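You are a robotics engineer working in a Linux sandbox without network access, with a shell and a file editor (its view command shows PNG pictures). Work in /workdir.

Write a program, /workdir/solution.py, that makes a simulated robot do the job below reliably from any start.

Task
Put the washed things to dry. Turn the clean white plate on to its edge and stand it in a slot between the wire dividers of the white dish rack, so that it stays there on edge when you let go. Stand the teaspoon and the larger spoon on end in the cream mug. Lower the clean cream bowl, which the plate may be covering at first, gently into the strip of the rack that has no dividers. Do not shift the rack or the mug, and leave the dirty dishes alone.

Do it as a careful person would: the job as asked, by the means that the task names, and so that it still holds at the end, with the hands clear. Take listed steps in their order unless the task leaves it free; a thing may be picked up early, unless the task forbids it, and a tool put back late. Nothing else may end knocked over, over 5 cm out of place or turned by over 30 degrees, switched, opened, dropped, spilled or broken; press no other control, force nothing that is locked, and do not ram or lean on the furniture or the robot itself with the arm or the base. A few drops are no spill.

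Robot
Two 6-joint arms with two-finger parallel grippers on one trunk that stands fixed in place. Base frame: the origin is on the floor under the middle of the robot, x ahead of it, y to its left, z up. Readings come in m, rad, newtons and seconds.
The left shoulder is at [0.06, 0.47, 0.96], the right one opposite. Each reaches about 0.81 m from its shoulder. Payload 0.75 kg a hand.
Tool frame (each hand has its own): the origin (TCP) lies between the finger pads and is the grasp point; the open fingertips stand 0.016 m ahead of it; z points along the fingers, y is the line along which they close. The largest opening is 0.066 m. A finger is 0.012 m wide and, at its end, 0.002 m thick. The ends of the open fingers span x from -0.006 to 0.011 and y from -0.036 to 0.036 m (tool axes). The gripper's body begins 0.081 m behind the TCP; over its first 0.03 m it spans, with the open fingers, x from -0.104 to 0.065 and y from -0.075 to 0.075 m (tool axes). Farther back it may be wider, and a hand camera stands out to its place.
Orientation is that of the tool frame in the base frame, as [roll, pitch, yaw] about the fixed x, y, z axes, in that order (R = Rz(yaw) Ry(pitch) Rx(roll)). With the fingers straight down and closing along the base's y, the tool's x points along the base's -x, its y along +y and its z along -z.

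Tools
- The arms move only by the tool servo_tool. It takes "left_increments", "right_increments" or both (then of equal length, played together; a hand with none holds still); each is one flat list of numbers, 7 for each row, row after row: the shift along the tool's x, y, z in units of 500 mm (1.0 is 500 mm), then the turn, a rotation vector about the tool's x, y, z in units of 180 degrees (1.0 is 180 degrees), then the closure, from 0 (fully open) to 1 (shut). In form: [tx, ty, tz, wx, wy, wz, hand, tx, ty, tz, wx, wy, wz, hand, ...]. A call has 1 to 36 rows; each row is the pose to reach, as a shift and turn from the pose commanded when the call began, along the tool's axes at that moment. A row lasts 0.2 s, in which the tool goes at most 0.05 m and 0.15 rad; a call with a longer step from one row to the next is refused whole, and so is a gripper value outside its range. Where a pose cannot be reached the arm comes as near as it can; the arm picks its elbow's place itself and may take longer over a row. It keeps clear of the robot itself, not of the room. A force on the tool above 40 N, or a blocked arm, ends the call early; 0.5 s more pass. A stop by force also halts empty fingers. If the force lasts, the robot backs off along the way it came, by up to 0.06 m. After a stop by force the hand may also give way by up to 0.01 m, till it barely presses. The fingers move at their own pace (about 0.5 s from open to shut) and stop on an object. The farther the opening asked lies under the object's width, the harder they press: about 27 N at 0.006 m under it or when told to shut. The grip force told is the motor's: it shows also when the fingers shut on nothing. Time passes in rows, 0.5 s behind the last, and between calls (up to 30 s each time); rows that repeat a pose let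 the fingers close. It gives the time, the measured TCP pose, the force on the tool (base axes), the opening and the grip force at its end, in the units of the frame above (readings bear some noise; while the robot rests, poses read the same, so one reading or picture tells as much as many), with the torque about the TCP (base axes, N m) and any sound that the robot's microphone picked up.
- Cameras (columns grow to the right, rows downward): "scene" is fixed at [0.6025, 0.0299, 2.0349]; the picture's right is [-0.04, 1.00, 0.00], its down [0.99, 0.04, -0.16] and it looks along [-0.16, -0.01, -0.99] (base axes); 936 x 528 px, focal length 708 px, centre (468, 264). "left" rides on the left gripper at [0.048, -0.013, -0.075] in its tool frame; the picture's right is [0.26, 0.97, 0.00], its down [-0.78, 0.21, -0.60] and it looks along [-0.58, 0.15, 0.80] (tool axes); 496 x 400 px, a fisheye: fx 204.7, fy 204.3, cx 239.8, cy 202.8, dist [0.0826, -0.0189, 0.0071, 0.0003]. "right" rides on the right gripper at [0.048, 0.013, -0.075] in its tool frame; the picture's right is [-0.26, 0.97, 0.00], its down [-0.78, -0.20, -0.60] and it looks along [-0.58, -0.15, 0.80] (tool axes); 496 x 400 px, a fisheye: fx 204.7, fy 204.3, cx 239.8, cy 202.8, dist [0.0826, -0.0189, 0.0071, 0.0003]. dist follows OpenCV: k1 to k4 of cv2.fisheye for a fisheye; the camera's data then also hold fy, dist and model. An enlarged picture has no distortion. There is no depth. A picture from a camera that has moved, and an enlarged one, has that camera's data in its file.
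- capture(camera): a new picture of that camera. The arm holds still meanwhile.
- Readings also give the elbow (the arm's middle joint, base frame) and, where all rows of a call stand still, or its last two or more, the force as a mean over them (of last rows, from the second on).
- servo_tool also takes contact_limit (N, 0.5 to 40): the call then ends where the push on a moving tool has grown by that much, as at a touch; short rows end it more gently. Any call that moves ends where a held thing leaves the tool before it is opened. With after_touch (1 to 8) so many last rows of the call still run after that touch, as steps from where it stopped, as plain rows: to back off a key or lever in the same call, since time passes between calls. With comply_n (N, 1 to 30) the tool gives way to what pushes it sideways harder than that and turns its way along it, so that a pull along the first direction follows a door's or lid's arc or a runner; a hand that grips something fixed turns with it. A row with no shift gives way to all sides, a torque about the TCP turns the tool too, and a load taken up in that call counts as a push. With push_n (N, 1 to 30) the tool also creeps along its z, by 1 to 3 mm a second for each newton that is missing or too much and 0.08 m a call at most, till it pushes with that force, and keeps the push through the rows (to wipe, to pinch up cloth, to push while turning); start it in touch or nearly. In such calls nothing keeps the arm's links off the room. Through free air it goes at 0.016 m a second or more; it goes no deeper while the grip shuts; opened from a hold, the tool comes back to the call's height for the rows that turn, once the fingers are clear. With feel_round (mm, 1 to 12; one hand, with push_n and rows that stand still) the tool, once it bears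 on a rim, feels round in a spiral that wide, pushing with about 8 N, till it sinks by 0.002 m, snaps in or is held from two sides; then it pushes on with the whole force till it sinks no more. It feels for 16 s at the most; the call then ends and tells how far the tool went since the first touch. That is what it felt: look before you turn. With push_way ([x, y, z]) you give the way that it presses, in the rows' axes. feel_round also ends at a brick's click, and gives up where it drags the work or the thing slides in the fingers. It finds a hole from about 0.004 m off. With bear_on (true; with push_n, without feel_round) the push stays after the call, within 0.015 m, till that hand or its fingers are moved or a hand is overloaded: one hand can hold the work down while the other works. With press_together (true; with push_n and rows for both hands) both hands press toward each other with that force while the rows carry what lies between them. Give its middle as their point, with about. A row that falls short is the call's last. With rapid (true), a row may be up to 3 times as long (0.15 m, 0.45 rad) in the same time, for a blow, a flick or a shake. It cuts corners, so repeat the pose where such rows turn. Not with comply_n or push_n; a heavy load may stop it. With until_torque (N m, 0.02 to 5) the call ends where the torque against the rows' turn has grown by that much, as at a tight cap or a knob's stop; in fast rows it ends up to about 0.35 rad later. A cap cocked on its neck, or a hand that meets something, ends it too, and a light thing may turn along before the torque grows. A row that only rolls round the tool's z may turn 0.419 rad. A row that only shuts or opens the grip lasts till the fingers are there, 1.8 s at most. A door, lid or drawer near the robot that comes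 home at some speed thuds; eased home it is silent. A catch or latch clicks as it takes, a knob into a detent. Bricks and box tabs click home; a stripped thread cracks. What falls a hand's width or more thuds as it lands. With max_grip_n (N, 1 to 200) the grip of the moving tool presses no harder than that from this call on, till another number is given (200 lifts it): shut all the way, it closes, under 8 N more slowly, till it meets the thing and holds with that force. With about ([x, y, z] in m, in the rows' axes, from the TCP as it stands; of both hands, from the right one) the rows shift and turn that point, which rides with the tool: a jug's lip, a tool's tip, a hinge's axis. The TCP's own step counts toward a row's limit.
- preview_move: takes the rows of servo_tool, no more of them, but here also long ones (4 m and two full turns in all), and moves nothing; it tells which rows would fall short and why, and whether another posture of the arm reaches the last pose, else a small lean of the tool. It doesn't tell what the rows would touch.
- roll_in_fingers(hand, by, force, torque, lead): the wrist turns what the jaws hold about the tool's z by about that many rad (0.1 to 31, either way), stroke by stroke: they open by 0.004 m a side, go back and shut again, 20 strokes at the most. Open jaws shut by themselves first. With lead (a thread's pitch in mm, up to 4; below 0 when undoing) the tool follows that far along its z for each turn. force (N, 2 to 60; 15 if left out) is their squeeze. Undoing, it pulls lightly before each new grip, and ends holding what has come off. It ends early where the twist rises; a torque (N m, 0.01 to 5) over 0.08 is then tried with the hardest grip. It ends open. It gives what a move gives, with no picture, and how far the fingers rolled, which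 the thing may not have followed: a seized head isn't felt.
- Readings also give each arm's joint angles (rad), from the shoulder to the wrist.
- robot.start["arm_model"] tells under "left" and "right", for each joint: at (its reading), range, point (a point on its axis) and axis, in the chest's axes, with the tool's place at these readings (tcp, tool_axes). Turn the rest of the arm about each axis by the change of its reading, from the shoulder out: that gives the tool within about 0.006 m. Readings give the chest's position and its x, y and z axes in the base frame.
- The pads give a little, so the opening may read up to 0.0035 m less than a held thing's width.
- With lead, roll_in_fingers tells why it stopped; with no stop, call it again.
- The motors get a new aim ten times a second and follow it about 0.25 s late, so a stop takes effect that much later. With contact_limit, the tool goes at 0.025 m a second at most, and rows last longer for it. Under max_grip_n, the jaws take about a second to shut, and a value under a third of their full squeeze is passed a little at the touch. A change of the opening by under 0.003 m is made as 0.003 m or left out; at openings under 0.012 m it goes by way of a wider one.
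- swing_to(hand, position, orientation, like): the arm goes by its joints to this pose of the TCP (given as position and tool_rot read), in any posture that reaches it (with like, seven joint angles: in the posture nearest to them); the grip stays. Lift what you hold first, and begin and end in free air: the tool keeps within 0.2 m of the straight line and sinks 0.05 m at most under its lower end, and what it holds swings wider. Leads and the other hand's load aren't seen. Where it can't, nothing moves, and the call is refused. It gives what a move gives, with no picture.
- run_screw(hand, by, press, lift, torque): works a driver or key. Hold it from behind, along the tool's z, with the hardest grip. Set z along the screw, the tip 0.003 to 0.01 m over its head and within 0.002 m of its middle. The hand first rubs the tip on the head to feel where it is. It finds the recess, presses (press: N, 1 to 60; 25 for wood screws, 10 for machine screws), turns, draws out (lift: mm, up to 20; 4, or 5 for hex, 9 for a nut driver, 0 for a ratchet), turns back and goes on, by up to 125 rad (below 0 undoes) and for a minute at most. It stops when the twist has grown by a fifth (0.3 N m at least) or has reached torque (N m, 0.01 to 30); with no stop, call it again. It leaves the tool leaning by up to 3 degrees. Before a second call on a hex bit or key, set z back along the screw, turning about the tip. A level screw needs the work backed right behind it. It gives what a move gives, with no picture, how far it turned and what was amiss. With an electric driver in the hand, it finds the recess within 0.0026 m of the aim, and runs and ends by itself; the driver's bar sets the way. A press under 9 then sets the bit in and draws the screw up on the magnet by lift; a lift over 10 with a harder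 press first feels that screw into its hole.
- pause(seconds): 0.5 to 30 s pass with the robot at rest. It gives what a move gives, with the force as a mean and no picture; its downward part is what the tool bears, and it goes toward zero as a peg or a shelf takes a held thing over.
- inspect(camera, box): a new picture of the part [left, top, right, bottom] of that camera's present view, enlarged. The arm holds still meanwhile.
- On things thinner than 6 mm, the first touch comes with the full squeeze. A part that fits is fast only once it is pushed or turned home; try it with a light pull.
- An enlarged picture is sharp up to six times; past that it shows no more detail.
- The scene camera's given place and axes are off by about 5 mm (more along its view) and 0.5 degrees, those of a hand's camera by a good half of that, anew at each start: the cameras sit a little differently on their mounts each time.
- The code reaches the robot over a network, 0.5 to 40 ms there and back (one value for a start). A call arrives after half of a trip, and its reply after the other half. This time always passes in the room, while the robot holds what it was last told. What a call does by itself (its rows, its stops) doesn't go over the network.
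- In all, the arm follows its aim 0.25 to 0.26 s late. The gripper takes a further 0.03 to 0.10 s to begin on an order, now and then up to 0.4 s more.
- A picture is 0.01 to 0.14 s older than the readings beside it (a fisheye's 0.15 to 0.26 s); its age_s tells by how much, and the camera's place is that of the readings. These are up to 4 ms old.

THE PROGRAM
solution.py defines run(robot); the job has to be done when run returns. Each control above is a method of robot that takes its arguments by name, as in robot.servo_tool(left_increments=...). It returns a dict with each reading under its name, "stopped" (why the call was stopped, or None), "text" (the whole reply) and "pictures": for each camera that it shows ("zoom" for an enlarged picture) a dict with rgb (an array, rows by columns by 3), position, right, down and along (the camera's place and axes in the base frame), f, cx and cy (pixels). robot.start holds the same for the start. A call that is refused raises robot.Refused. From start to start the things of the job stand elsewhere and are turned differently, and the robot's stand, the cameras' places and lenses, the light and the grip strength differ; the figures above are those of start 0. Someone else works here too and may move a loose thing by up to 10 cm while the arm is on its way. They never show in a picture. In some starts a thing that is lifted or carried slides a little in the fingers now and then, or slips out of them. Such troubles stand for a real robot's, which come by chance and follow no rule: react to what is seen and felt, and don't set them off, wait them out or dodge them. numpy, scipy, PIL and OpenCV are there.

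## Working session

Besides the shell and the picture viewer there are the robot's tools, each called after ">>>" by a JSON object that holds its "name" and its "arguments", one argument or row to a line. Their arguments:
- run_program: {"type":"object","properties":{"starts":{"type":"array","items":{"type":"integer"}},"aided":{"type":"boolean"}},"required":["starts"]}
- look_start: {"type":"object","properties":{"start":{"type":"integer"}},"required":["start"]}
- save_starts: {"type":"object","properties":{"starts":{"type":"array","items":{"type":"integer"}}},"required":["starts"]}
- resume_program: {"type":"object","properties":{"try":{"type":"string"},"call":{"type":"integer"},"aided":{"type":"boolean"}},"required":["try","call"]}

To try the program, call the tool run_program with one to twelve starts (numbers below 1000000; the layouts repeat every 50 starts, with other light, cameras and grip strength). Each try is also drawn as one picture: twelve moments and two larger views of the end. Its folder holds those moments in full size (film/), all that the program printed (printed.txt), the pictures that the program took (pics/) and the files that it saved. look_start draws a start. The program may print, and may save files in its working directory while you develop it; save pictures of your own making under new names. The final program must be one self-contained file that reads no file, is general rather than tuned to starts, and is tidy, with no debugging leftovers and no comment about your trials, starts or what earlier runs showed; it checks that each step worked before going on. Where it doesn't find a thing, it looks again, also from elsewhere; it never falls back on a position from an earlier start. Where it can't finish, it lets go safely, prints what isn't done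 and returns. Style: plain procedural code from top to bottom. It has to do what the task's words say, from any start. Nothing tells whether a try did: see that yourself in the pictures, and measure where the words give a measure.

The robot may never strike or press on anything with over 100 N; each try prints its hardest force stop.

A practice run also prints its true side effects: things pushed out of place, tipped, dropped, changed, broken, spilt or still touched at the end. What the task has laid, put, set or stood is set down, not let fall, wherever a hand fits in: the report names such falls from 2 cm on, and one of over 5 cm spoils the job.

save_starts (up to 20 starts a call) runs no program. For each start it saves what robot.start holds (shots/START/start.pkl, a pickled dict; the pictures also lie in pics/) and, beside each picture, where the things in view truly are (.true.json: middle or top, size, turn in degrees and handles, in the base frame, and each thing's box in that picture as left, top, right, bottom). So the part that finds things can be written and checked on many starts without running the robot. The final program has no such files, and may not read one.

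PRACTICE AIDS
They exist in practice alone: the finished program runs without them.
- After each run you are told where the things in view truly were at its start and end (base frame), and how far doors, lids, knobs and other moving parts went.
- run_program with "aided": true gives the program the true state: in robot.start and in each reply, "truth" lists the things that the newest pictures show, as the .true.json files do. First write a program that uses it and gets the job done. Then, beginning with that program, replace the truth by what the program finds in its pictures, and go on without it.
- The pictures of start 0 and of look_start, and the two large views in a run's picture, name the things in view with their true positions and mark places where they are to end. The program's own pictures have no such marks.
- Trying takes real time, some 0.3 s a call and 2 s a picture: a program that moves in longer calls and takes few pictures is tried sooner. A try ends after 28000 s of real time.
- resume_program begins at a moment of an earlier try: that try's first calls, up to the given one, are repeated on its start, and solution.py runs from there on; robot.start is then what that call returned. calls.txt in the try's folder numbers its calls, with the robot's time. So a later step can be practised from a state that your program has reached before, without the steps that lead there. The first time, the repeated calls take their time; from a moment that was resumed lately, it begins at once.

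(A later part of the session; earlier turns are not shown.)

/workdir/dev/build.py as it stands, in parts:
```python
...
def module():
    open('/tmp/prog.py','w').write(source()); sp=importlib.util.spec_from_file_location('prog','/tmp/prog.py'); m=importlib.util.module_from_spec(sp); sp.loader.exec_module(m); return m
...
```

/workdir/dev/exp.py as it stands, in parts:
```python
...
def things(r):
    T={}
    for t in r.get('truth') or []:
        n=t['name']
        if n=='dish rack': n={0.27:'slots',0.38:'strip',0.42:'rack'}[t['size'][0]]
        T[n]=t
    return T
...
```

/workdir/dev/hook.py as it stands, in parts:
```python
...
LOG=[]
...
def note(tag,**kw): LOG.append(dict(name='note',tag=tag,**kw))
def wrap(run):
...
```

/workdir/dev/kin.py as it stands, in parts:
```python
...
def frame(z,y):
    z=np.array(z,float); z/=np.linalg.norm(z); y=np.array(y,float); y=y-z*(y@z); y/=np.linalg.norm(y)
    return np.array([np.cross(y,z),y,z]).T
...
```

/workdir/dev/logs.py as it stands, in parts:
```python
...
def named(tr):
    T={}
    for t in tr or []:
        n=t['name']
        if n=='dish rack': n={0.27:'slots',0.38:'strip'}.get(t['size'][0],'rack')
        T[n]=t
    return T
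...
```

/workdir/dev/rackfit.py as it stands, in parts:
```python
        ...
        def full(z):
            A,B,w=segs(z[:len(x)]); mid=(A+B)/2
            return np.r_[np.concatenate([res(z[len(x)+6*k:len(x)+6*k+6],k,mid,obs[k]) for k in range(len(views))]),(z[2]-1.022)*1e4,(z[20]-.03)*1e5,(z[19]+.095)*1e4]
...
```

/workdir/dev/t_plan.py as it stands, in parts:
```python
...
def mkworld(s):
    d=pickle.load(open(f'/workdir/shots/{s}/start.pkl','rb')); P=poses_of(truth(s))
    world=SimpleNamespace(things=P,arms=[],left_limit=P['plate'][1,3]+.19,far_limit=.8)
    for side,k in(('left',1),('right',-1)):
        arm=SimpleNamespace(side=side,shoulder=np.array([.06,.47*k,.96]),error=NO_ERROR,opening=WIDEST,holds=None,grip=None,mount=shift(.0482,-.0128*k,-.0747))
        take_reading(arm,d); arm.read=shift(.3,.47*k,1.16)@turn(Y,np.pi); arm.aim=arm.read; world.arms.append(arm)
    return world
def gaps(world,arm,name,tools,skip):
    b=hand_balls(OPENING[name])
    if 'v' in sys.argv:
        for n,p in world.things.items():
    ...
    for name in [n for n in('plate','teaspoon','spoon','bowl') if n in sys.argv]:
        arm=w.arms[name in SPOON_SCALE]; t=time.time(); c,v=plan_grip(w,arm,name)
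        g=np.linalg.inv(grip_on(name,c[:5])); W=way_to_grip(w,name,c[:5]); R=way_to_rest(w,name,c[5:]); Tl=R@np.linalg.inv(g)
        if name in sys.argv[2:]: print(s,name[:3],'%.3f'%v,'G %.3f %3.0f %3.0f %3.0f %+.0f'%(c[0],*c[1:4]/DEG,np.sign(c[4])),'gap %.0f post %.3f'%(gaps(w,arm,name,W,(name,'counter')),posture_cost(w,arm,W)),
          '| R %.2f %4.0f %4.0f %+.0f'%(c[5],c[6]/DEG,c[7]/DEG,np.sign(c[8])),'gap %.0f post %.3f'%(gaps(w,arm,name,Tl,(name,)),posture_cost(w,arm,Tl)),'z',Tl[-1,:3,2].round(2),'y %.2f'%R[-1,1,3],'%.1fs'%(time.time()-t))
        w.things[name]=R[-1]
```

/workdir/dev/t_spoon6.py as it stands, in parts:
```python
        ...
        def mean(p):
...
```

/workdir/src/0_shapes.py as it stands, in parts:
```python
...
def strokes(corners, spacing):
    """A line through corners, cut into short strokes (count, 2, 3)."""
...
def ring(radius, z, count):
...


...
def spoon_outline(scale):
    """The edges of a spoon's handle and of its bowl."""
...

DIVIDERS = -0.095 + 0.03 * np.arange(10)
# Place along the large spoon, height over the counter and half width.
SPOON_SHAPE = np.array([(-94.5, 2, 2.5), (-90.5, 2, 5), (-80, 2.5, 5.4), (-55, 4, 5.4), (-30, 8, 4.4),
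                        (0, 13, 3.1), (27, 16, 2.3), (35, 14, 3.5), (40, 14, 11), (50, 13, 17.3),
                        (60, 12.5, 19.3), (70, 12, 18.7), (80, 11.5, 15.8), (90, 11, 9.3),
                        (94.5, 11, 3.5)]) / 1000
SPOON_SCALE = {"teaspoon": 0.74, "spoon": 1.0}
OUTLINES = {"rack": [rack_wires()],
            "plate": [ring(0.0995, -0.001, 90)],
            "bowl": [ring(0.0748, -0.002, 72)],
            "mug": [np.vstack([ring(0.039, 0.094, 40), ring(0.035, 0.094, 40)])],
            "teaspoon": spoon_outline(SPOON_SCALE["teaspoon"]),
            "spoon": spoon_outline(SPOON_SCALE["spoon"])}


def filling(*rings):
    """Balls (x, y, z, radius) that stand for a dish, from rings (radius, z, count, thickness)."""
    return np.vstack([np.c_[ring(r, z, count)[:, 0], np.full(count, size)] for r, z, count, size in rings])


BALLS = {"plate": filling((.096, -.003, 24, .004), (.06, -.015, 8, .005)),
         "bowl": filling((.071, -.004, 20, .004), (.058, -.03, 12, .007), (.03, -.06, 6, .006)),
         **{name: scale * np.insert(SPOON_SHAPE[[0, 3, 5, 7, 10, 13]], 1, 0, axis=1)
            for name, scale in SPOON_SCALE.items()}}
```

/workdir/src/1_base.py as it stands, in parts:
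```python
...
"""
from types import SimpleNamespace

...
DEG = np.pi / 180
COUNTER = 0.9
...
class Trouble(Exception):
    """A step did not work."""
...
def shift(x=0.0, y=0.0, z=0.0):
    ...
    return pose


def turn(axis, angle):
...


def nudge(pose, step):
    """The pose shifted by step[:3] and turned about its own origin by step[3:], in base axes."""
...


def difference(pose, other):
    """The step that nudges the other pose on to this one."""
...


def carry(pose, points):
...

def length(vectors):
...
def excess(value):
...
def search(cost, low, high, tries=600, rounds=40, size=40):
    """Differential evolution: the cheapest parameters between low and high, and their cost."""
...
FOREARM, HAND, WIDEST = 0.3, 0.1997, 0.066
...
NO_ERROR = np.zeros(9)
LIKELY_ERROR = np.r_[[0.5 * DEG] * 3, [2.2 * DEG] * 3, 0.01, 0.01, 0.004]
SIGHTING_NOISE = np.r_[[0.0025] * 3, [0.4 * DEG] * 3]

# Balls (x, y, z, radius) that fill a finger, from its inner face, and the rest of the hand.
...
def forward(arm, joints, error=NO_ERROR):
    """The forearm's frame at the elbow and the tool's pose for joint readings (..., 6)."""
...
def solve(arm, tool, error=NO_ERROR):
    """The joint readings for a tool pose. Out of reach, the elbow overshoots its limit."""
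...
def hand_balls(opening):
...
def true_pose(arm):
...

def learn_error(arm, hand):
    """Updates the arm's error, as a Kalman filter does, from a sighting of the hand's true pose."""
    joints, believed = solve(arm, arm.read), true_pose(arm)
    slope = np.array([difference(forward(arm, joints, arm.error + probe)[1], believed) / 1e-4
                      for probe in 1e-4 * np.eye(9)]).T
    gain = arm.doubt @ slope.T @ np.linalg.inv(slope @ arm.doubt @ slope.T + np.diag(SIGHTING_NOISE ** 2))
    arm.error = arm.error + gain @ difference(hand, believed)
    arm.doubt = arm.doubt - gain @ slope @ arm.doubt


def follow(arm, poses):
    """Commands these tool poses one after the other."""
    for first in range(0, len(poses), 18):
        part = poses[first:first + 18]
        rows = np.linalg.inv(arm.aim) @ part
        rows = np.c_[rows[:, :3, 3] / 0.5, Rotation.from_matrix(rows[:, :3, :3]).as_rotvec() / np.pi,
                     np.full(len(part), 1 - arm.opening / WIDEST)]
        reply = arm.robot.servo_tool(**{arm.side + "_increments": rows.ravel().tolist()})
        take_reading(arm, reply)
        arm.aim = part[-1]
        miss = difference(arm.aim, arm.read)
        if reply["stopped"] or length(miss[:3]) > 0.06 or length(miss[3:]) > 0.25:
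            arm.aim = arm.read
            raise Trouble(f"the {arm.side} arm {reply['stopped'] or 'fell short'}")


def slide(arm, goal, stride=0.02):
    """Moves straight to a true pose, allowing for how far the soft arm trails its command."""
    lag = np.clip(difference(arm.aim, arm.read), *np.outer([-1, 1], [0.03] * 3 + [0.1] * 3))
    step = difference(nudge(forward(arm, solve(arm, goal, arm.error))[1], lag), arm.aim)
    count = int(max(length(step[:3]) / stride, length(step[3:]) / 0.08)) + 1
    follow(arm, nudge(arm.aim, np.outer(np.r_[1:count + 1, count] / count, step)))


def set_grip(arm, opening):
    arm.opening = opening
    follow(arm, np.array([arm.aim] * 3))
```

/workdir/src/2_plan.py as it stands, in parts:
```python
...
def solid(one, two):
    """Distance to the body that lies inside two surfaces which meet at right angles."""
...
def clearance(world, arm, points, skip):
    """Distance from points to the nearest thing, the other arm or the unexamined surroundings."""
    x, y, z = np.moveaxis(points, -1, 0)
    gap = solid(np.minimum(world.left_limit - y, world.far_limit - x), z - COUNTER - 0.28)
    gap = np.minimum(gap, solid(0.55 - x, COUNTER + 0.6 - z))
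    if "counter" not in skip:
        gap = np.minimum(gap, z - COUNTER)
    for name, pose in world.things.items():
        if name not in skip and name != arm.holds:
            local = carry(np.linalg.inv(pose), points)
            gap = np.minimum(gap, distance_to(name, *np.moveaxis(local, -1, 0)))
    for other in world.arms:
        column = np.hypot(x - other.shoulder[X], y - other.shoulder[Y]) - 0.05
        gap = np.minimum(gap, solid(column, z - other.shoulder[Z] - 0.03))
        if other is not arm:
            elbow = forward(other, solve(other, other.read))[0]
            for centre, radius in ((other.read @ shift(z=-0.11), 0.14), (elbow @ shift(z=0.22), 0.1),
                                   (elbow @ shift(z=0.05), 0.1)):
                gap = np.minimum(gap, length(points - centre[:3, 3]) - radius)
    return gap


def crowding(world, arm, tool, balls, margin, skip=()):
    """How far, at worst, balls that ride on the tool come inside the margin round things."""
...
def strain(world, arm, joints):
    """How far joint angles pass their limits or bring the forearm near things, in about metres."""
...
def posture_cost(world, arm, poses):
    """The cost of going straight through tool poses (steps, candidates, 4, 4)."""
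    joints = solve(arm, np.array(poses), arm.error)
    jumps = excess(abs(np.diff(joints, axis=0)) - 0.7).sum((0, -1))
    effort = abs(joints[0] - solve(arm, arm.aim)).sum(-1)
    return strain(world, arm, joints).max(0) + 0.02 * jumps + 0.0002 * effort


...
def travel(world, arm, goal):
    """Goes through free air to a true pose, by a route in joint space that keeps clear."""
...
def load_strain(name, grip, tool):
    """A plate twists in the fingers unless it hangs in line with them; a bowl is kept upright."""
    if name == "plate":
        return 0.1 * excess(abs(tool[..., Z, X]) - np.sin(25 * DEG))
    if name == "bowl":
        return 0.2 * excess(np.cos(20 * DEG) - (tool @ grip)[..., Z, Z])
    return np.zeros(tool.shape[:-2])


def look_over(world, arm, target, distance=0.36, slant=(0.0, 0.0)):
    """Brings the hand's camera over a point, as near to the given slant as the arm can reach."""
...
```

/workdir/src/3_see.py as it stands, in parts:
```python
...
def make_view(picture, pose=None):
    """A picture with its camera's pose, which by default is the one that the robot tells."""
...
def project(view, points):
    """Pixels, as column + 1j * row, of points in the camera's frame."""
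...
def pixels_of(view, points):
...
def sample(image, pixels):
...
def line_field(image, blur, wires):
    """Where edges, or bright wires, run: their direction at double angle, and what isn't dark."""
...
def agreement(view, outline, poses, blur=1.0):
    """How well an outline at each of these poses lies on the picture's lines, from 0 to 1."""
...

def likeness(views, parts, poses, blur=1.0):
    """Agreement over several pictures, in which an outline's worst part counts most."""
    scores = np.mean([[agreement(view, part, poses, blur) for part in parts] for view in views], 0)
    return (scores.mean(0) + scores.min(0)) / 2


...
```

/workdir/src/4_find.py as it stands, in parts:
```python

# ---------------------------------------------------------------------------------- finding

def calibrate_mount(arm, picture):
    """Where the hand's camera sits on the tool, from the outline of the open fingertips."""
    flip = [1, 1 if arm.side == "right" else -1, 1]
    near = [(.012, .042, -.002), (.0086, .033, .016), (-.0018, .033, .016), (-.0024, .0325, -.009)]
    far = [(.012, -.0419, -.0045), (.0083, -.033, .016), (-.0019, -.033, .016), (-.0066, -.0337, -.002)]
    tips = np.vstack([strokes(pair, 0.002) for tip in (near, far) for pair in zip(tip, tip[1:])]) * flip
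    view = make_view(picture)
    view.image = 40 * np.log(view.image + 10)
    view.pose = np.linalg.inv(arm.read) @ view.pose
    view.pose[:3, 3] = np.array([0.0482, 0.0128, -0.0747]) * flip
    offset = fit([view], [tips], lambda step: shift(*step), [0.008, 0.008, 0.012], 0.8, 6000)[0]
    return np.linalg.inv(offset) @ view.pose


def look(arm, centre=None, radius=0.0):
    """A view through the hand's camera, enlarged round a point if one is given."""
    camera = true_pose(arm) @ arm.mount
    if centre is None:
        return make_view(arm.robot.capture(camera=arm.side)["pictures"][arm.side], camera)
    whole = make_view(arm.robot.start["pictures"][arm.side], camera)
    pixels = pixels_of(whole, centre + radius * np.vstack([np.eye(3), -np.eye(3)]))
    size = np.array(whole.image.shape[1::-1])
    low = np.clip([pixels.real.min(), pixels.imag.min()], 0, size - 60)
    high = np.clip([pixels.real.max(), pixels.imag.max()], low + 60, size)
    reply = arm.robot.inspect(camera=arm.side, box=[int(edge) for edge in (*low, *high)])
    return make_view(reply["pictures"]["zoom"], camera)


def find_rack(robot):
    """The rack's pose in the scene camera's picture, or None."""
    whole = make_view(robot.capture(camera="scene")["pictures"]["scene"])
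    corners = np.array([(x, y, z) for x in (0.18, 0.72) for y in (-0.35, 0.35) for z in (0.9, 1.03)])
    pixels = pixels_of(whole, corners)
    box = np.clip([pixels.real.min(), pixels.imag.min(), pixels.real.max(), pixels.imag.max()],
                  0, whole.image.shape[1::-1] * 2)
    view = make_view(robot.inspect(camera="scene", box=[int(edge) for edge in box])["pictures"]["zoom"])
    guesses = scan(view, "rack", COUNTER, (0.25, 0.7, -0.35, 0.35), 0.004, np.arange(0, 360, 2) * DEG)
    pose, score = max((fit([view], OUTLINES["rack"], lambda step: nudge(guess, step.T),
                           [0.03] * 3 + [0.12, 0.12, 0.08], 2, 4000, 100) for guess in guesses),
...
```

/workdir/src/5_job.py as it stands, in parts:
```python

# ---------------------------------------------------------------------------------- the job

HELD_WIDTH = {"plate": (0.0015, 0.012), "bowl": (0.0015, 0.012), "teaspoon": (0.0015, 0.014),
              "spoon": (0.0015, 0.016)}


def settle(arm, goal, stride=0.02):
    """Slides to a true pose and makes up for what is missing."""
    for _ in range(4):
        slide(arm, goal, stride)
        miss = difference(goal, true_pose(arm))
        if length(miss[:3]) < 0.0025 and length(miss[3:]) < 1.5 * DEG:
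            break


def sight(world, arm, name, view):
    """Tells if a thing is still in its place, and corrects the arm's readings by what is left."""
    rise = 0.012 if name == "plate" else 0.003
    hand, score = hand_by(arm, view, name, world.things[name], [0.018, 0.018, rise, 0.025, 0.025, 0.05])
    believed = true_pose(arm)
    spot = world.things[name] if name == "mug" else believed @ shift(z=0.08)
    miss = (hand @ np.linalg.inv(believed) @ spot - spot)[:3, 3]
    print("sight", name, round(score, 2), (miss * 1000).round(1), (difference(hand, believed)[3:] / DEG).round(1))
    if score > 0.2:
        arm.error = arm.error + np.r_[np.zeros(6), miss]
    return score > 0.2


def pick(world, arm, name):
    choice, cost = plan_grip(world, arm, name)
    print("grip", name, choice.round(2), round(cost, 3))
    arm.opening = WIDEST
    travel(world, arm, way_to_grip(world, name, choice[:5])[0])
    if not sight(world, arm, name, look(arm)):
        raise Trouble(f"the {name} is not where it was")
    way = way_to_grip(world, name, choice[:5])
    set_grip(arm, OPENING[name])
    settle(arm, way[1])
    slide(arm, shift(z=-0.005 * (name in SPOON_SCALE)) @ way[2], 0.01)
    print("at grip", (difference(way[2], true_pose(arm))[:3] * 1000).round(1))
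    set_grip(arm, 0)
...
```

```bash
cd /workdir && cp -r src src_old1 && python3 - <<'E'
import re
def sub(path,old,new):
    s=open(path).read(); assert s.count(old)==1,(path,old[:50],s.count(old)); open(path,'w').write(s.replace(old,new))
def cut(path,a,b,new):
    s=open(path).read(); i=s.index(a); j=s.index(b,i) if b else len(s); open(path,'w').write(s[:i]+new+s[j:])
p='src/1_base.py'
sub(p,"from types import SimpleNamespace","from functools import cache, partial\nfrom types import SimpleNamespace")
sub(p,"SIGHTING_NOISE = np.r_[[0.0025] * 3, [0.4 * DEG] * 3]\n","")
cut(p,"def learn_error",None,'''def learn_error(arm, hand):
    """Changes the arm's error in the likeliest way that explains a sighting of the hand."""
    joints, believed = solve(arm, arm.read), true_pose(arm)
    slope = np.array([difference(forward(arm, joints, arm.error + probe)[1], believed)
                      for probe in 0.01 * np.diag(LIKELY_ERROR)]).T / 0.01
    arm.error = arm.error + LIKELY_ERROR * (np.linalg.pinv(slope) @ difference(hand, believed))


def follow(arm, poses):
    """Commands these tool poses one after the other."""
    for first in range(0, len(poses), 18):
        part = poses[first:first + 18]
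        rows = np.linalg.inv(arm.aim) @ part
        rows = np.c_[rows[:, :3, 3] / 0.5, Rotation.from_matrix(rows[:, :3, :3]).as_rotvec() / np.pi,
                     np.full(len(part), 1 - arm.opening / WIDEST)]
        try:
            reply = arm.robot.servo_tool(**{arm.side + "_increments": rows.ravel().tolist()})
        except arm.robot.Refused as refusal:
            raise Trouble(f"a move of the {arm.side} arm was refused: {refusal}") from refusal
        take_reading(arm, reply)
        arm.aim = part[-1]
        if reply["stopped"] or "out of reach" in reply["text"]:
            arm.aim = arm.read
            raise Trouble(f"the {arm.side} arm {reply['stopped'] or 'fell short'}")


def slide(arm, goal, stride=0.02):
    """Moves straight to a true pose. The soft arm trails its command, so it goes by the reading."""
    step = difference(forward(arm, solve(arm, goal, arm.error))[1], arm.read)
    count = int(max(length(step[:3]) / stride, length(step[3:]) / 0.08)) + 1
    follow(arm, nudge(arm.aim, np.outer(np.r_[1:count + 1, count] / count, step)))


def settle(arm, goal, stride=0.02):
    """Slides to a true pose and makes up for what is missing."""
    for _ in range(4):
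        slide(arm, goal, stride)
        miss = difference(goal, true_pose(arm))
        if length(miss[:3]) < 0.0025 and length(miss[3:]) < 1.5 * DEG:
            break


def set_grip(arm, opening):
    arm.opening = opening
    follow(arm, np.array([arm.aim] * 3))
''')
p='src/0_shapes.py'
sub(p,'''DIVIDERS = -0.095''','''def spoon_probes(scale):
    """Points left of, on and right of a spoon's handle, and inside, near and round its bowl's rim."""
    along, height, half_width = SPOON_SHAPE.T * scale
    places = np.linspace(along[1], along[6], 24)
    handle = [np.c_[places, share * np.interp(places, along, half_width) + gap, np.interp(places, along, height)]
              for share, gap in ((-1, -0.005), (-0.5, 0), (0.5, 0), (1, 0.005))]
    bowl = [ring(1, 1, 24)[:, 0] * (scale * np.array([0.029 * share, 0.019 * share, 0.012]) + [gap, gap, 0])
            + [0.065 * scale, 0, 0] for share, gap in ((0.45, 0), (0.85, 0), (1, 0.004))]
    return np.array(handle + bowl)


DIVIDERS = -0.095''')
sub(p,'''"mug": [np.vstack([ring(0.039, 0.094, 40), ring(0.035, 0.094, 40)])],''','''"mug": [np.vstack([ring(0.0394, 0.094, 40), ring(0.0356, 0.094, 40)])],''')
sub(p,'''            "spoon": spoon_outline(SPOON_SCALE["spoon"])}
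''','''            "spoon": spoon_outline(SPOON_SCALE["spoon"])}
MUG_HANDLE = np.vstack([strokes([(.045, y, .083), (.055, y, .082), (.066, y, .072), (.071, y, .055),
                                 (.066, y, .04)], 0.003) for y in (-0.007, 0.007)])
PROBES = {name: spoon_probes(scale) for name, scale in SPOON_SCALE.items()}
''')
sub(p,'''         **{name: scale''','''         "mug": filling((.036, .002, 12, .004), (.036, .092, 12, .004)),
         "rack": np.array([(a, b, z, .003) for a in np.linspace(-.16, .16, 5) for b in np.linspace(-.21, .21, 5)
                           for z in (.015, .125)]),
         **{name: scale''')
sub(p,"Balls (x, y, z, radius) that stand for a dish","Balls (x, y, z, radius) that stand for a round thing")
p='src/2_plan.py'
sub(p,'''    return strain(world, arm, joints).max(0) + 0.02 * jumps + 0.0002 * effort''','''    stretch = excess(1 - joints[..., 2]).mean(0)  # A straight elbow turns friction into false force.
    return strain(world, arm, joints).max(0) + 0.02 * jumps + 0.0002 * effort + 0.01 * stretch''')
sub(p,'''        return 0.1 * excess(abs(tool[..., Z, X]) - np.sin(25 * DEG))''','''        lever = tool[..., Z, X] * grip[..., Z, 3] - tool[..., Z, Z] * grip[..., X, 3]
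        return excess(abs(lever) - 0.028)''')
sub(p,"A plate twists in the fingers unless it hangs in line with them; a bowl is kept upright.","A plate twists between the pads unless it hangs under them; a bowl is kept upright.")
open('src/2b_moves.py','w').write('''

# The ranges from which a grip (place, tilt, lean, give) and a resting place (place, spin, roll,
# drop) are chosen. The sign of one more number chooses between two ways round.
GRIP_RANGE = {"plate": [(-4, 4), (18 * DEG, 18 * DEG), (-10 * DEG, 10 * DEG), (0, 28 * DEG)],
              "bowl": [(-4, 4), (13 * DEG, 17 * DEG), (-30 * DEG, 30 * DEG), (0, 0)],
              "teaspoon": [(-0.04, 0.005), (-30 * DEG, 30 * DEG), (-35 * DEG, 45 * DEG), (-0.4, 0.4)],
              "spoon": [(-0.05, 0.005), (-30 * DEG, 30 * DEG), (-25 * DEG, 45 * DEG), (-0.3, 0.3)]}
REST_RANGE = {"plate": [(-0.49, 8.49), (-4, 4), (0, 12 * DEG), (0, 0)],
              "bowl": [(-0.12, 0.12), (-4, 4), (0, 0), (0, 0)],
              "teaspoon": [(10 * DEG, 34 * DEG), (-4, 4), (-50 * DEG, 50 * DEG), (0, 0.03)],
              "spoon": [(10 * DEG, 24 * DEG), (-4, 4), (-50 * DEG, 50 * DEG), (0, 0.03)]}
OPENING = {"plate": 0.036, "bowl": 0.03, "teaspoon": 0.022, "spoon": 0.027}


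def grip_on(name, choice, shut=True):
    """The tool's pose in a thing's frame. As the fingers shut, the thing may give by an angle."""
    place, tilt, lean, give, side = choice
    give = 0 if shut else give
    facing = turn(Z, np.where(side < 0, 0, np.pi))
    if name in SPOON_SCALE:
        dip = 0.016 * np.cos(lean) + 0.006 * abs(np.sin(lean)) + 0.01 * abs(np.sin(tilt))
        return shift(place) @ turn(Z, give) @ turn(X, tilt) @ shift(z=dip) @ turn(Y, np.pi - lean) @ facing
    if name == "plate":
        rim = shift(-0.094, 0, -0.005) @ turn(Y, np.pi / 2 + tilt + give)
    else:
        rim = shift(-0.0715, 0, -0.007) @ turn(Y, np.pi - tilt)
    return turn(Z, place) @ rim @ turn(X, lean) @ turn(Z, np.pi / 2) @ facing


def way_to_grip(world, name, choice):
    """Tool poses before the thing, nearly on it, on it, a little over it and well over it."""
    tool = world.things[name] @ grip_on(name, choice, shut=False)
    before = tool @ shift(z=-0.07 if name == "plate" else -0.1)
    return np.array([before, tool @ shift(z=-0.03), tool, shift(z=0.04) @ tool, shift(z=0.085) @ tool])


def on_end(name, lean, roll):
    """A spoon's pose as it stands on the tip of its bowl and leans toward x."""
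    tip, height, _ = SPOON_SHAPE[-1] * SPOON_SCALE[name]
    return turn(Y, lean + np.pi / 2) @ turn(X, roll + np.pi) @ shift(-tip, 0, -height)


def way_to_rest(world, name, choice):
    """The thing's poses over its resting place, on the way in and at rest."""
    place, spin, roll, drop, side = choice
    if name == "plate":  # The rim enters in the middle of the slot, then makes room for the foot.
        slot = world.things["rack"] @ shift(0.044, DIVIDERS[0] + 0.015 + 0.03 * np.round(place), 0.022)
        slot = slot @ turn(Z, np.where(side < 0, 0, np.pi))
        standing = shift(z=0.1) @ turn(X, -np.pi / 2) @ turn(Z, spin)
        return np.array([slot @ shift(0, aside, up) @ turn(X, -share * roll) @ standing
                         for aside, up, share in ((0, 0.088, 1), (0.004, 0.045, 0.4), (0.009, 0, 0))])
    if name == "bowl":  # The rim passes the rack's wall before the bowl gets wide at the dividers.
        midway = DIVIDERS[0] + 0.015 + 0.03 * np.round((place - DIVIDERS[0] - 0.015) / 0.03)
        return np.array([world.things["rack"] @ shift(across, midway, 0.092 + up) @ turn(Z, spin)
                         for across, up in ((-0.07, 0.115), (-0.071, 0.045), (-0.076, 0))])
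    mug = shift(*world.things["mug"][:3, 3]) @ turn(Z, spin)
    return np.array([mug @ shift(ahead * np.tan(place), 0, up) @ on_end(name, place, roll)
                     for ahead, up in ((-0.015, 0.125), (-0.02, 0.07), (drop - 0.035, drop + 0.012))])


def grip_cost(world, arm, name, choice):
    place, tilt, lean, give, _ = choice
    way = way_to_grip(world, name, choice)
    balls = hand_balls(OPENING[name])
    tips = balls[:, Z] > -0.02
    near = np.maximum(crowding(world, arm, way, balls[tips], 0.012, (name, "counter")),
                      crowding(world, arm, way, balls[~tips], 0.022, (name,)))
    cost = near.max(0) + 0.2 * near.mean(0) + posture_cost(world, arm, way) + 0.004 * lean ** 2 + 0.02 * abs(give)
    if name in SPOON_SCALE:  # Tilted fingertips meet over the counter, and may miss a low handle.
        height = np.interp(place, *SPOON_SHAPE.T[:2] * SPOON_SCALE[name])
        cost += 0.01 * tilt ** 2 + 2 * excess(0.0045 + 0.012 * abs(np.sin(tilt)) - height)
        held = way[2] @ np.linalg.inv(grip_on(name, choice))
        cost += crowding(world, arm, held, BALLS[name], 0, (name, "counter"))
    return cost


def rest_cost(world, arm, name, grip, choice):
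    """The grip is the thing's pose in the tool's frame."""
    place, _, roll, drop, _ = choice
    way = way_to_rest(world, name, choice)
    tools = way @ np.linalg.inv(grip)
    tools = np.concatenate([tools, tools[-1:] @ shift(z=-0.07)])
    near = crowding(world, arm, tools, hand_balls(OPENING[name]), 0.018, (name,))
    load = crowding(world, arm, way, BALLS[name], 0.03, (name, "rack", "mug", "counter", *SPOON_SCALE))
    cost = near.max(0) + 0.2 * near.mean(0) + load.max(0) + load_strain(name, grip, tools).max(0)
    if name == "plate":  # The bowl will need a spot within reach, well away from the plate.
        spots = carry(world.things["rack"], shift(-0.076, np.arange(-0.11, 0.11, 0.03))[:, :3, 3])
        aside = abs(carry(np.linalg.inv(way[-1]), spots)[..., Z])
        cost += 0.3 * (excess(length(spots - arm.shoulder) - 0.58) + excess(0.15 - aside)).min(-1)
        cost += 0.01 * roll + 0.003 * (abs(place - 4) > 3.5)
    return cost + 0.15 * drop + excess(drop - 0.01) + posture_cost(world, arm, tools)


def choose(cost, *ranges):
    """The best of a few searches, if that is safe."""
    low, high = np.vstack([[*part, (-1, 1)] for part in ranges]).T
    choice, value = min((search(cost, low, high, 1500, 50) for _ in range(3)), key=lambda found: found[1])
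    if value > 0.08:
        raise Trouble("there is no room for the hand")
    return choice


def plan_grip(world, arm, name):
    """A grip from which the thing can also be put in its place."""
    def cost(choice):
        grip = np.linalg.inv(grip_on(name, choice[:5]))
        return grip_cost(world, arm, name, choice[:5]) + rest_cost(world, arm, name, grip, choice[5:])

    return choose(cost, GRIP_RANGE[name], REST_RANGE[name])[:5]
''')
p='src/3_see.py'
cut(p,"def likeness",None,'''def likeness(views, parts, blur, poses):
    """Agreement over several pictures, in which an outline's worst part counts most."""
    scores = np.mean([[agreement(view, part, poses, blur) for part in parts] for view in views], 0)
    return (scores.mean(0) + scores.min(0)) / 2


def mark_bare_counter(world, view):
    """Notes for each pixel how much it looks like bare counter. Rack and mug count as not bare."""
    grey = cv2.GaussianBlur(view.image, (0, 0), 0.6).mean(-1)
    usual = np.log(np.median(grey[grey >= 0.4 * np.percentile(grey, 90)]) + 12)
    local = np.log(cv2.medianBlur(np.uint8(grey), 61) + np.float32(12))
    odd = abs(np.log(grey + 12) - np.where(abs(local - usual) < 0.3, local, usual))
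    view.bare = excess(1 - 2 * odd).astype(np.float32)
    for name in {"rack", "mug"} & set(world.things):
        points = carry(np.linalg.inv(view.pose) @ world.things[name], BALLS[name][:, :3])
        pixels = project(view, points[points[:, Z] > 0.02])
        if len(pixels):
            hull = cv2.convexHull(np.int32(np.clip(np.c_[pixels.real, pixels.imag], -1e4, 1e4)))
            cv2.fillConvexPoly(view.bare, hull, 0)


def spoon_likeness(view, name, poses):
    """How well a spoon lying at each of these poses explains the edges and the gap in the counter."""
    pixels = pixels_of(view, carry(poses.reshape(-1, 4, 4), PROBES[name].reshape(-1, 3)))
    bare = sample(view.bare, pixels).reshape(-1, 7, 24)
    thirds = bare[:, :4].reshape(-1, 4, 3, 8)
    handle = thirds[:, ::3].mean(-1).min(1) - thirds[:, 1:3].min(1).mean(-1)
    bowl = np.sort(bare[:, 6])[:, 12:].mean(-1) - bare[:, 4:6].mean(-1).max(1)
    contrast = np.c_[handle, bowl, bowl]
    return (contrast.mean(1) + contrast.min(1)) / 4 + likeness([view], OUTLINES[name], 1.0, poses) / 2


def fit(score, poses_for, spread, tries=600, rounds=40):
    """The best scoring pose of those that parameters within the spread give, and its score."""
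    spread = np.array(spread)

    def cost(choice):
        return 0.03 * ((choice.T / spread) ** 2).mean(-1) - score(poses_for(choice))

    pose = poses_for(search(cost, -spread, spread, tries, rounds)[0])
    return pose, score(pose)[0]


def scan(view, name, height, middle, reach):
    """The likeliest level poses of a thing within reach of a point, along x and along y."""
    step = 0.004 if name == "rack" else 0.003
    count, border = int(2 * reach / step), int(length(np.vstack(OUTLINES[name])[..., :2]).max() / step) + 4
    offsets = step * np.arange(-border, count + border) - reach
    xs, ys = np.meshgrid(middle[X] + offsets, middle[Y] + offsets, indexing="ij")

    @cache
    def layer(z):
        pixels = pixels_of(view, np.dstack([xs, ys, np.full_like(xs, height + z)]))
        if name in SPOON_SCALE:
            return sample(cv2.GaussianBlur(view.bare, (0, 0), 1), pixels)
        field = line_field(sample(cv2.GaussianBlur(view.image, (0, 0), 0.8), pixels), 0.8, name == "rack")
        return field[..., 0] + 1j * field[..., 1]

    def mean_at(points, weights):
        cells = np.round(points[:, :2] / step).astype(int) + border
        return sum((layer(round(z / 0.006) * 0.006)[i:i + count, j:j + count] * weight).real
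                   for (i, j), z, weight in zip(cells, points[:, Z], weights)) / len(points)

    def score_at(yaw):
        if name in SPOON_SCALE:
            bare = [mean_at(row[::2], np.ones(12, np.float32)) for row in carry(turn(Z, yaw), PROBES[name])]
            handle = np.minimum(bare[0], bare[3]) - (bare[1] + bare[2]) / 2
            bowl = 0.3 + 0.6 * bare[6] - (bare[4] + bare[5]) / 2
            return (handle + bowl) / 2 + np.minimum(handle, bowl)
        outline = OUTLINES[name][0]
        level = carry(turn(Z, yaw), outline[abs(outline[:, 1, Z] - outline[:, 0, Z]) < 0.003][::2])
        way = level[:, 1] - level[:, 0]
        return mean_at(level.mean(1), np.exp(-2j * np.arctan2(way[:, X], way[:, Y])).astype(np.complex64))

    yaws = np.arange(0, 360, {"rack": 2, "teaspoon": 4, "spoon": 3}.get(name, 360)) * DEG
    scores = np.array([score_at(yaw) for yaw in yaws])
    best = scores.max(0)
    peaks = np.argwhere((best == cv2.dilate(best, np.ones((5, 5)))) & (best > 0))
    peaks = peaks[np.argsort(-best[tuple(peaks.T)])[:8 if name in SPOON_SCALE else 4]]
    return [shift(*middle[:2] + step * peak - reach, height) @ turn(Z, yaws[scores[:, peak[0], peak[1]].argmax()])
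            for peak in peaks]
''')
open('src/4_find.py','w').write('''

# ---------------------------------------------------------------------------------- finding

# The heights at which a thing's frame is looked for, and the score from which it counts as seen.
HEIGHTS = {"plate": (COUNTER + 0.082, COUNTER + 0.02), "bowl": (COUNTER + 0.068,)}
SEEN = {"plate": 0.4, "bowl": 0.4, "mug": 0.42, "teaspoon": 0.33, "spoon": 0.37}
# Where a hand's camera looks at its side of the counter: ahead, outward and its two slants.
STATIONS = [(-0.1, 0.35, 0.25, 0), (-0.06, 0.35, 0.4, 0.45), (0.02, 0.35, 0.25, 0), (-0.06, 0.33, 0.4, -0.4),
            (-0.1, 0.5, 0.3, 0), (0.04, 0.48, 0.25, 0.2), (0.02, 0.28, 0.15, -0.2)]


def calibrate_mount(arm, picture):
    """Where the hand's camera sits on the tool, from the outline of the open fingertips."""
    flip = [1, -arm.outward, 1]
    near = [(.012, .042, -.002), (.0086, .033, .016), (-.0018, .033, .016), (-.0024, .0325, -.009)]
    far = [(.012, -.0419, -.0045), (.0083, -.033, .016), (-.0019, -.033, .016), (-.0066, -.0337, -.002)]
    tips = np.vstack([strokes(pair, 0.002) for tip in (near, far) for pair in zip(tip, tip[1:])]) * flip
    view = make_view(picture)
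    view.image = 40 * np.log(view.image + 10)
    view.pose = np.linalg.inv(arm.read) @ view.pose
    view.pose[:3, 3] = np.array([0.0482, 0.0128, -0.0747]) * flip
    offset, _ = fit(partial(likeness, [view], [tips], 0.8), lambda step: shift(*step), [0.008, 0.008, 0.012], 6000)
    return np.linalg.inv(offset) @ view.pose


def enlarge(robot, camera, pose, points):
    """An enlarged view of what lies between these points, from a camera whose pose may be given."""
    whole = make_view(robot.start["pictures"][camera], pose)
    pixels = pixels_of(whole, points)
    size = np.array(whole.image.shape[1::-1])
    low = np.clip([pixels.real.min(), pixels.imag.min()], 0, size - 60)
    high = np.clip([pixels.real.max(), pixels.imag.max()], low + 60, size)
    reply = robot.inspect(camera=camera, box=[int(edge) for edge in (*low, *high)])
    return make_view(reply["pictures"]["zoom"], pose)


def close_up(arm, centre, radius):
    """A view through the hand's camera, enlarged round a point."""
    points = centre + radius * np.vstack([np.eye(3), -np.eye(3)])
    return enlarge(arm.robot, arm.side, true_pose(arm) @ arm.mount, points)


def find_rack(world):
    """Looks for the rack with the scene camera, first between the arms and then all round."""
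    for reach in (0.3, 0.45):
        corners = np.array([(0.45 + x, y, z) for x in (-reach, reach) for y in (-0.1 - reach, 0.1 + reach)
                            for z in (COUNTER, COUNTER + 0.13)])
        view = enlarge(world.robot, "scene", None, corners)
        pose, score = max((fit(partial(likeness, [view], OUTLINES["rack"], 2), lambda step: nudge(guess, step.T),
                               [0.03] * 3 + [0.12, 0.12, 0.08], 4000, 100)
                           for guess in scan(view, "rack", COUNTER, corners.mean(0), reach)),
                          key=lambda found: found[1])
        if score > 0.3:
            if length(pose[Z, :2]) < 2.3 * DEG:
                pose = shift(*pose[:2, 3], COUNTER) @ turn(Z, np.arctan2(pose[Y, X], pose[X, X]))
            world.things["rack"] = pose
            return
        for arm in world.arms:
            stand_by(world, arm)
    raise Trouble("the rack is not to be seen")


def stand_by(world, arm):
    """Takes a hand up and out of the way, to its own side."""
    look_over(world, arm, world.middle + [-0.04, 0.42 * arm.outward, 0], 0.4, (0.25, 0))


def glance(world, arm, reach=0.018, swing=0.045):
    """The hand camera's whole view. If that shows the rack, the arm's readings are corrected by it."""
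    hand, rack = true_pose(arm), world.things["rack"]
    view = make_view(arm.robot.capture(camera=arm.side)["pictures"][arm.side], hand @ arm.mount)
    seen, score = fit(partial(likeness, [view], OUTLINES["rack"], 1.5),
                      lambda step: hand @ np.linalg.inv(nudge(hand, step.T)) @ rack,
                      [reach] * 3 + [swing] * 3, 12000, 100)
    view.shows_rack = score > 0.4
    if view.shows_rack:
        learn_error(arm, rack @ np.linalg.inv(seen) @ hand)
        view.pose = true_pose(arm) @ arm.mount
    return view


def orient(world, arm):
    """Finds the error of an arm's readings from a view of the whole rack."""
    for ahead, outward in ((-0.05, 0.08), (-0.08, 0.14), (-0.02, 0.11)):
        look_over(world, arm, world.things["rack"][:3, 3] + [ahead, outward * arm.outward, 0.03], 0.4, (0.25, 0))
        if glance(world, arm, 0.028, 0.12).shows_rack:
            return stand_by(world, arm)
    raise Trouble(f"the {arm.side} camera does not show the rack")


def refine(view, name, guess, reach):
    """The pose near the guess at which a thing fits the view best, and its score."""
    if name in SPOON_SCALE:
        return fit(partial(spoon_likeness, view, name), lambda step: shift(*step[:2]) @ guess @ turn(Z, step[2]),
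                   [reach, reach, 8 * reach], int(3e6 * reach ** 2), 20)
    score = partial(likeness, [view], OUTLINES[name], 1.2)
    pose, value = fit(score, lambda step: shift(*step) @ guess, [reach, reach, 0.004 if name == "mug" else 0.01], 2000)
    if name != "mug":
        tipped = fit(score, lambda step: shift(*step[:3]) @ pose @ turn(X, step[3]) @ turn(Y, step[4]),
                     [0.008, 0.008, 0.02, 0.25, 0.25], 2000, 60)
        if tipped[1] > value + 0.08:
            return tipped
    return pose, value


def recognise(world, views, name, middle):
    """Notes the pose of a thing on which two of the views agree best, if they do."""
    best, least = None, SEEN[name]
    for view in views:
        mark_bare_counter(world, view)
    guesses = [(view, guess) for view in views for height in HEIGHTS.get(name, [COUNTER])
               for guess in scan(view, name, height, middle, 0.3)]
    for view, guess in guesses:
        pose, score = refine(view, name, guess, 0.008)
        if score > least and crowding(world, world.arms[0], pose, BALLS[name], -0.001, ("counter", "room")) == 0:
            fits = [refine(other, name, pose, 0.008) for other in views]
            score = np.sort([value for _, value in fits])[-2:].mean()
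            if score > least:
                best, least, best_fits = pose, score, fits
    if best is None:
        return
    if name == "mug":
        spins = turn(Z, np.arange(0, 360, 3) * DEG)
        votes = sum(value * agreement(view, MUG_HANDLE, pose @ spins) for view, (pose, value) in zip(views, best_fits))
        best = best @ spins[votes.argmax()]
    world.things[name] = best


def find(world, arm, name):
    """Looks for a thing, and for its neighbours, from ever more places."""
    names = ("plate", "bowl") if name in HEIGHTS else ("mug", "spoon", "teaspoon")
    names = [other for other in names if other == name or other not in (*world.placed, arm.holds)]
    views = []
    for ahead, outward, *slant in STATIONS:
        target = world.middle + [ahead, outward * arm.outward, 0.01]
        look_over(world, arm, target, 0.4, (slant[0], -arm.outward * slant[1]))
        glance(world, arm)
        views.append(close_up(arm, target + [0.04, 0, 0], 0.21))
        if len(views) in (3, 5, 7):
            for other in names:
                world.things.pop(other, None)
            for other in names:
                recognise(world, views, other, world.middle + [0, 0.4 * arm.outward, 0])
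            if name in world.things and (name in HEIGHTS or "mug" in world.things):
                if name in HEIGHTS:
                    world.left_limit = world.things[name][Y, 3] + 0.19
                return
    raise Trouble(f"the {'mug' if name in world.things else name} is not to be seen")


def sight(world, view, name):
    """Tells if a view from nearby shows a thing about where it was, and notes where exactly."""
    mark_bare_counter(world, view)
    pose, score = refine(view, name, world.things[name], 0.018)
    if score > SEEN[name] - 0.08:
        world.things[name] = pose
    return score > SEEN[name] - 0.08


def measure_grip(arm, views):
    """Finds how the held thing has slid or twisted between the pads, and tells if it was seen."""
    hand, name = true_pose(arm), arm.holds
    spread = {"plate": [1e-4, 1e-4, 0.012, 0.08, 0.8, 1e-3], "bowl": [0.01, 0.002, 0.012, 0.25, 0.5, 0.05]}
    seen, score = fit(partial(likeness, views, OUTLINES[name], 1.2),
                      lambda step: hand @ nudge(np.eye(4), step.T) @ arm.grip,
                      spread.get(name, [0.02, 0.003, 0.01, 0.05, 0.7, 0.08]), 12000, 80)
    if score > 0.25:
        arm.grip = np.linalg.inv(hand) @ seen
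    return score > 0.25
''')
p='src/2_plan.py'
sub(p,'''    gap = solid(np.minimum(world.left_limit - y, world.far_limit - x), z - COUNTER - 0.28)
    gap = np.minimum(gap, solid(0.55 - x, COUNTER + 0.6 - z))
''','''    gap = solid(0.55 - x, COUNTER + 0.6 - z)
    if "room" not in skip:
        gap = np.minimum(gap, solid(np.minimum(world.left_limit - y, world.middle[X] + 0.3 - x), z - COUNTER - 0.28))
''')
open('src/5_job.py','w').write('''

# ---------------------------------------------------------------------------------- the job

def helper_of(world, arm):
    return world.arms[arm is world.arms[0]]


def pinches(arm):
    return arm.opening == 0 and 0.0015 < arm.width < 0.016


def shortfall(arm, goal):
    return goal[:3, 3] - true_pose(arm)[:3, 3]


def pick(world, arm, name):
    """Takes a thing and lifts it."""
    for _ in range(3):
        choice, expected = plan_grip(world, arm, name), world.things[name]
        arm.opening = WIDEST
        travel(world, arm, way_to_grip(world, name, choice)[0])
        view = glance(world, arm)
        if name in SPOON_SCALE:
            sight(world, view, "mug")
        if not sight(world, view, name):
            raise Trouble(f"the {name} is not where it was")
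        if length(difference(world.things[name], expected)[:3]) < 0.012:
            break
    way = way_to_grip(world, name, choice)
    arm.retreat = way[0]
    set_grip(arm, OPENING[name])
    settle(arm, way[1])
    slide(arm, way[2] @ shift(z=-0.012), 0.01)
    slide(arm, shift(z=-0.008 * (name in SPOON_SCALE)) @ way[2], 0.006)
    if length(shortfall(arm, way[2])) > 0.014:
        raise Trouble(f"the hand was held up on its way to the {name}")
    set_grip(arm, 0)
    if not pinches(arm):
        raise Trouble(f"the fingers did not get the {name}")
    arm.holds, arm.grip, arm.retreat = name, np.linalg.inv(grip_on(name, choice)), way[4]
    slide(arm, way[3], 0.01)
    slide(arm, way[4])
    arm.retreat = None


def watch(world, helper, centre):
    """Brings the free hand's camera to bear on a point, from its own side."""
    look_over(world, helper, centre, 0.42, (0.3, -helper.outward))
    glance(world, helper)


def line_up(world, arm, name):
    """Brings the held thing over its place, checks how it hangs, and gives the way down."""
    helper = helper_of(world, arm)
    if name in SPOON_SCALE:
        if "mug" in world.things:
            look_over(world, arm, world.things["mug"][:3, 3] + [0, 0, 0.095], 0.26, (0.5, 0))
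        if "mug" not in world.things or not sight(world, glance(world, arm), "mug"):
            find(world, arm, "mug")
    for _ in range(3):
        cost = partial(rest_cost, world, arm, name, arm.grip)
        choice = choose(cost, REST_RANGE[name])
        way = way_to_rest(world, name, choice)
        travel(world, arm, way[0] @ np.linalg.inv(arm.grip))
        settle(arm, way[0] @ np.linalg.inv(arm.grip))
        watch(world, helper, way[0][:3, 3])
        if not glance(world, arm).shows_rack and name not in SPOON_SCALE:
            stand_by(world, helper)
            stand_by(world, arm)
            find_rack(world)
            raise Trouble("the rack was not seen in its place")
        centre = (true_pose(arm) @ arm.grip)[:3, 3]
        measure_grip(arm, [close_up(arm, centre, 0.1), close_up(helper, centre, 0.14)])
        if rest_cost(world, arm, name, arm.grip, choice) < cost(choice) + 0.006:
            break
        stand_by(world, helper)
    return way


def let_go(world, arm):
    """Opens the fingers round what has been set down, and draws them back."""
    name, hand = arm.holds, true_pose(arm)
    arm.holds, arm.retreat, world.things[name] = None, hand @ shift(z=-0.07), hand @ arm.grip
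    set_grip(arm, OPENING[name])
    slide(arm, arm.retreat, 0.012)
    arm.retreat = None


def put(world, arm, name):
    """Sets the held thing down in its place."""
    tools = line_up(world, arm, name) @ np.linalg.inv(arm.grip)
    arm.retreat = tools[0]
    settle(arm, tools[0])
    slide(arm, tools[1], 0.01)
    if length(shortfall(arm, tools[1])) > 0.016:
        raise Trouble(f"the {name} did not go in")
    slide(arm, shift(z=0.015) @ tools[2], 0.008)
    slide(arm, shift(z=-0.006) @ tools[2], 0.004)
    if length(shortfall(arm, tools[2])) > 0.018:
        raise Trouble(f"the {name} did not go right down")
    if not pinches(arm):
        raise Trouble(f"the {name} has left the fingers")
    let_go(world, arm)


def is_in_place(world, arm, name):
    """Looks at a thing that has been set down, with both hands' cameras."""
    helper, expected = helper_of(world, arm), world.things[name]
    centre = expected[:3, 3] if name in HEIGHTS else world.things["mug"][:3, 3] + [0, 0, 0.1]
    look_over(world, arm, centre, 0.33, (0.3, -0.5 * arm.outward))
    watch(world, helper, centre)
    glance(world, arm)
    views = [close_up(camera, centre, 0.12) for camera in (arm, helper)]
    if name in SPOON_SCALE:
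        return stands_in_mug(world, views, name)
    pose, score = fit(partial(likeness, views, OUTLINES[name], 2),
                      lambda step: shift(*step[:3]) @ expected @ turn(X, step[3]) @ turn(Y, step[4]),
                      [0.03, 0.03, 0.02, 0.4, 0.4], 30000, 100)
    if score < 0.2:
        return False
    world.things[name] = pose
    inside = np.linalg.inv(world.things["rack"]) @ pose
    across, along, height = inside[:3, 3]
    if name == "plate":
        return abs(inside[Y, Z]) > 0.9 and height < 0.14 and DIVIDERS[0] - 0.01 < along < DIVIDERS[-1] + 0.01
    return inside[Z, Z] > 0.9 and height < 0.11 and across < -0.05


def stands_in_mug(world, views, name):
    """Tells if the views show a spoon's handle leaning on the mug's rim, and notes its pose."""
    mug = world.things["mug"]
    for view in views:
        view.pose = mug @ np.linalg.inv(refine(view, "mug", mug, 0.018)[0]) @ view.pose

    def leaning(step):
        spin, skew, lean, roll, rise = step
        on_rim = mug @ turn(Z, spin) @ shift(0.031, 0, 0.095) @ turn(Z, skew)
        return on_rim @ shift(-0.087 * np.tan(0.5 + lean), 0, rise - 0.085) @ on_end(name, 0.5 + lean, roll)

    handle = OUTLINES[name][0]
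    pose, score = fit(partial(likeness, views, [handle[handle[:, 0, X] < -0.01]], 2), leaning,
                      [4, 0.6, 0.25, 2.5, 0.012], 40000, 100)
    if score > 0.25:
        world.things[name] = pose
    return score > 0.25


def back_off(world, arm, name):
    """After trouble, takes the hand back out. A thing that isn't held has to be found anew."""
    if not (arm.holds and pinches(arm)):
        arm.holds = None
        world.things.pop(name, None)
        set_grip(arm, OPENING[name])
    if arm.retreat is not None:
        goal, arm.retreat = arm.retreat, None
        slide(arm, goal, 0.012)


def put_back(world, arm):
    """Sets the held thing down where it was taken from."""
    tool = world.things[arm.holds] @ np.linalg.inv(arm.grip)
    stand_by(world, helper_of(world, arm))
    travel(world, arm, shift(z=0.085) @ tool)
    settle(arm, shift(z=0.02) @ tool)
    slide(arm, shift(z=-0.004) @ tool, 0.005)
    let_go(world, arm)


def attempt(step, *arguments):
    """Runs a step and gives what it gives, or None after trouble."""
    try:
        return step(*arguments)
    except Trouble as trouble:
        print("Trouble:", trouble)
        return None


def move_to_place(world, arm, name):
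    """One go at a thing, from wherever the last one ended. Tells if the thing is in its place."""
    stand_by(world, helper_of(world, arm))
    if not arm.holds:
        if name not in world.things:
            find(world, arm, name)
        pick(world, arm, name)
    put(world, arm, name)
    return is_in_place(world, arm, name)


def put_to_dry(world, arm, name):
    for _ in range(6):
        if attempt(move_to_place, world, arm, name):
            world.placed.append(name)
            return
        attempt(back_off, world, arm, name)
    for _ in range(2):
        if arm.holds:
            attempt(put_back, world, arm)


def make_arm(robot, side, outward):
    arm = SimpleNamespace(robot=robot, side=side, outward=outward, shoulder=np.array([0.06, 0.47 * outward, 0.96]),
                          error=NO_ERROR, opening=WIDEST, holds=None, grip=None, retreat=None)
    take_reading(arm, robot.start)
    arm.aim, arm.mount = arm.read, calibrate_mount(arm, robot.start["pictures"][side])
    return arm


def get_bearings(world):
    find_rack(world)
    world.middle = np.r_[world.things["rack"][:2, 3], COUNTER]
    for arm in world.arms:
        orient(world, arm)
    return True


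def run(robot):
    left, right = make_arm(robot, "left", 1), make_arm(robot, "right", -1)
    world = SimpleNamespace(robot=robot, arms=[left, right], things={}, placed=[],
                            middle=np.array([0.42, 0, COUNTER]), left_limit=0.58)
    steps = [(left, "plate"), (right, "teaspoon"), (right, "spoon"), (left, "bowl")]
    if any(attempt(get_bearings, world) for _ in range(2)):
        for arm, name in steps:
            put_to_dry(world, arm, name)
    for arm in world.arms:
        attempt(stand_by, world, arm)
    undone = [name for _, name in steps if name not in world.placed]
    print("Not put to dry: " + ", ".join(undone) if undone else "All four things are put to dry.")
''')
E
cat > dev/diag.py <<'E'


# ---- dev wrapper
import sys; sys.path.insert(0,'/workdir/dev')
import hook, logs
np.set_printoptions(suppress=True,linewidth=200)
W=[]; NM={'plate':'side plate','bowl':'cereal bowl'}
def _chain(n=3):
    f=sys._getframe(2); out=[]
    while f and len(out)<n:
        k=f.f_code.co_name
        if k not in('g','attempt','<listcomp>','<genexpr>','<lambda>') and k[0]!='_': out.append(k)
        f=f.f_back
    return '<'.join(out)
def _wrap(name,after=None,before=None):
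    f=globals()[name]
    def g(*a,**k):
        b=before(*a) if before else None; r=f(*a,**k)
        if after: after(r,b,*a)
        return r
    globals()[name]=g
def _t(): return '%d'%(len(hook.LOG))
def _pic(arm):
    hook.note(_chain(4).split('<',0)[0],read=arm.read,hand=true_pose(arm),error=arm.error.copy(),mount=arm.mount,holds=arm.holds,grip=arm.grip,things=dict(W[0].things)); return hook.LOG[-1]
def _truth(name):
    for e in hook.LOG[::-1][:12]:
        t=logs.named(e.get('reply',{}).get('truth')).get(NM.get(name,name))
        if t: return t
def _fix():
    for e in hook.LOG[::-1]:
        s=logs.named(e.get('reply',{}).get('truth')).get('strip')
        if s:
            r=W[0].things['rack']; return shift(*s['top'][:2],.9)@turn(Z,(s['yaw']+90)*DEG)@shift(.083)@np.linalg.inv(shift(*r[:2,3],.9)@turn(Z,np.arctan2(r[1,0],r[0,0])))
def _err(name,P):
    t=_truth(name); F=_fix()
    if not t or F is None or 'centre' not in t: return ''
    c=(F@P@{'plate':shift(z=-.01),'bowl':shift(z=-.034),'spoon':shift(z=.009),'teaspoon':shift(z=.007),'mug':shift(.019,0,.0475)}[name])[:3,3]
    return 'err %s'%((c-t['centre'])*1000).round().astype(int)
SC=[0]
_wrap('fit',lambda r,b,*a:SC.__setitem__(0,r[1]))
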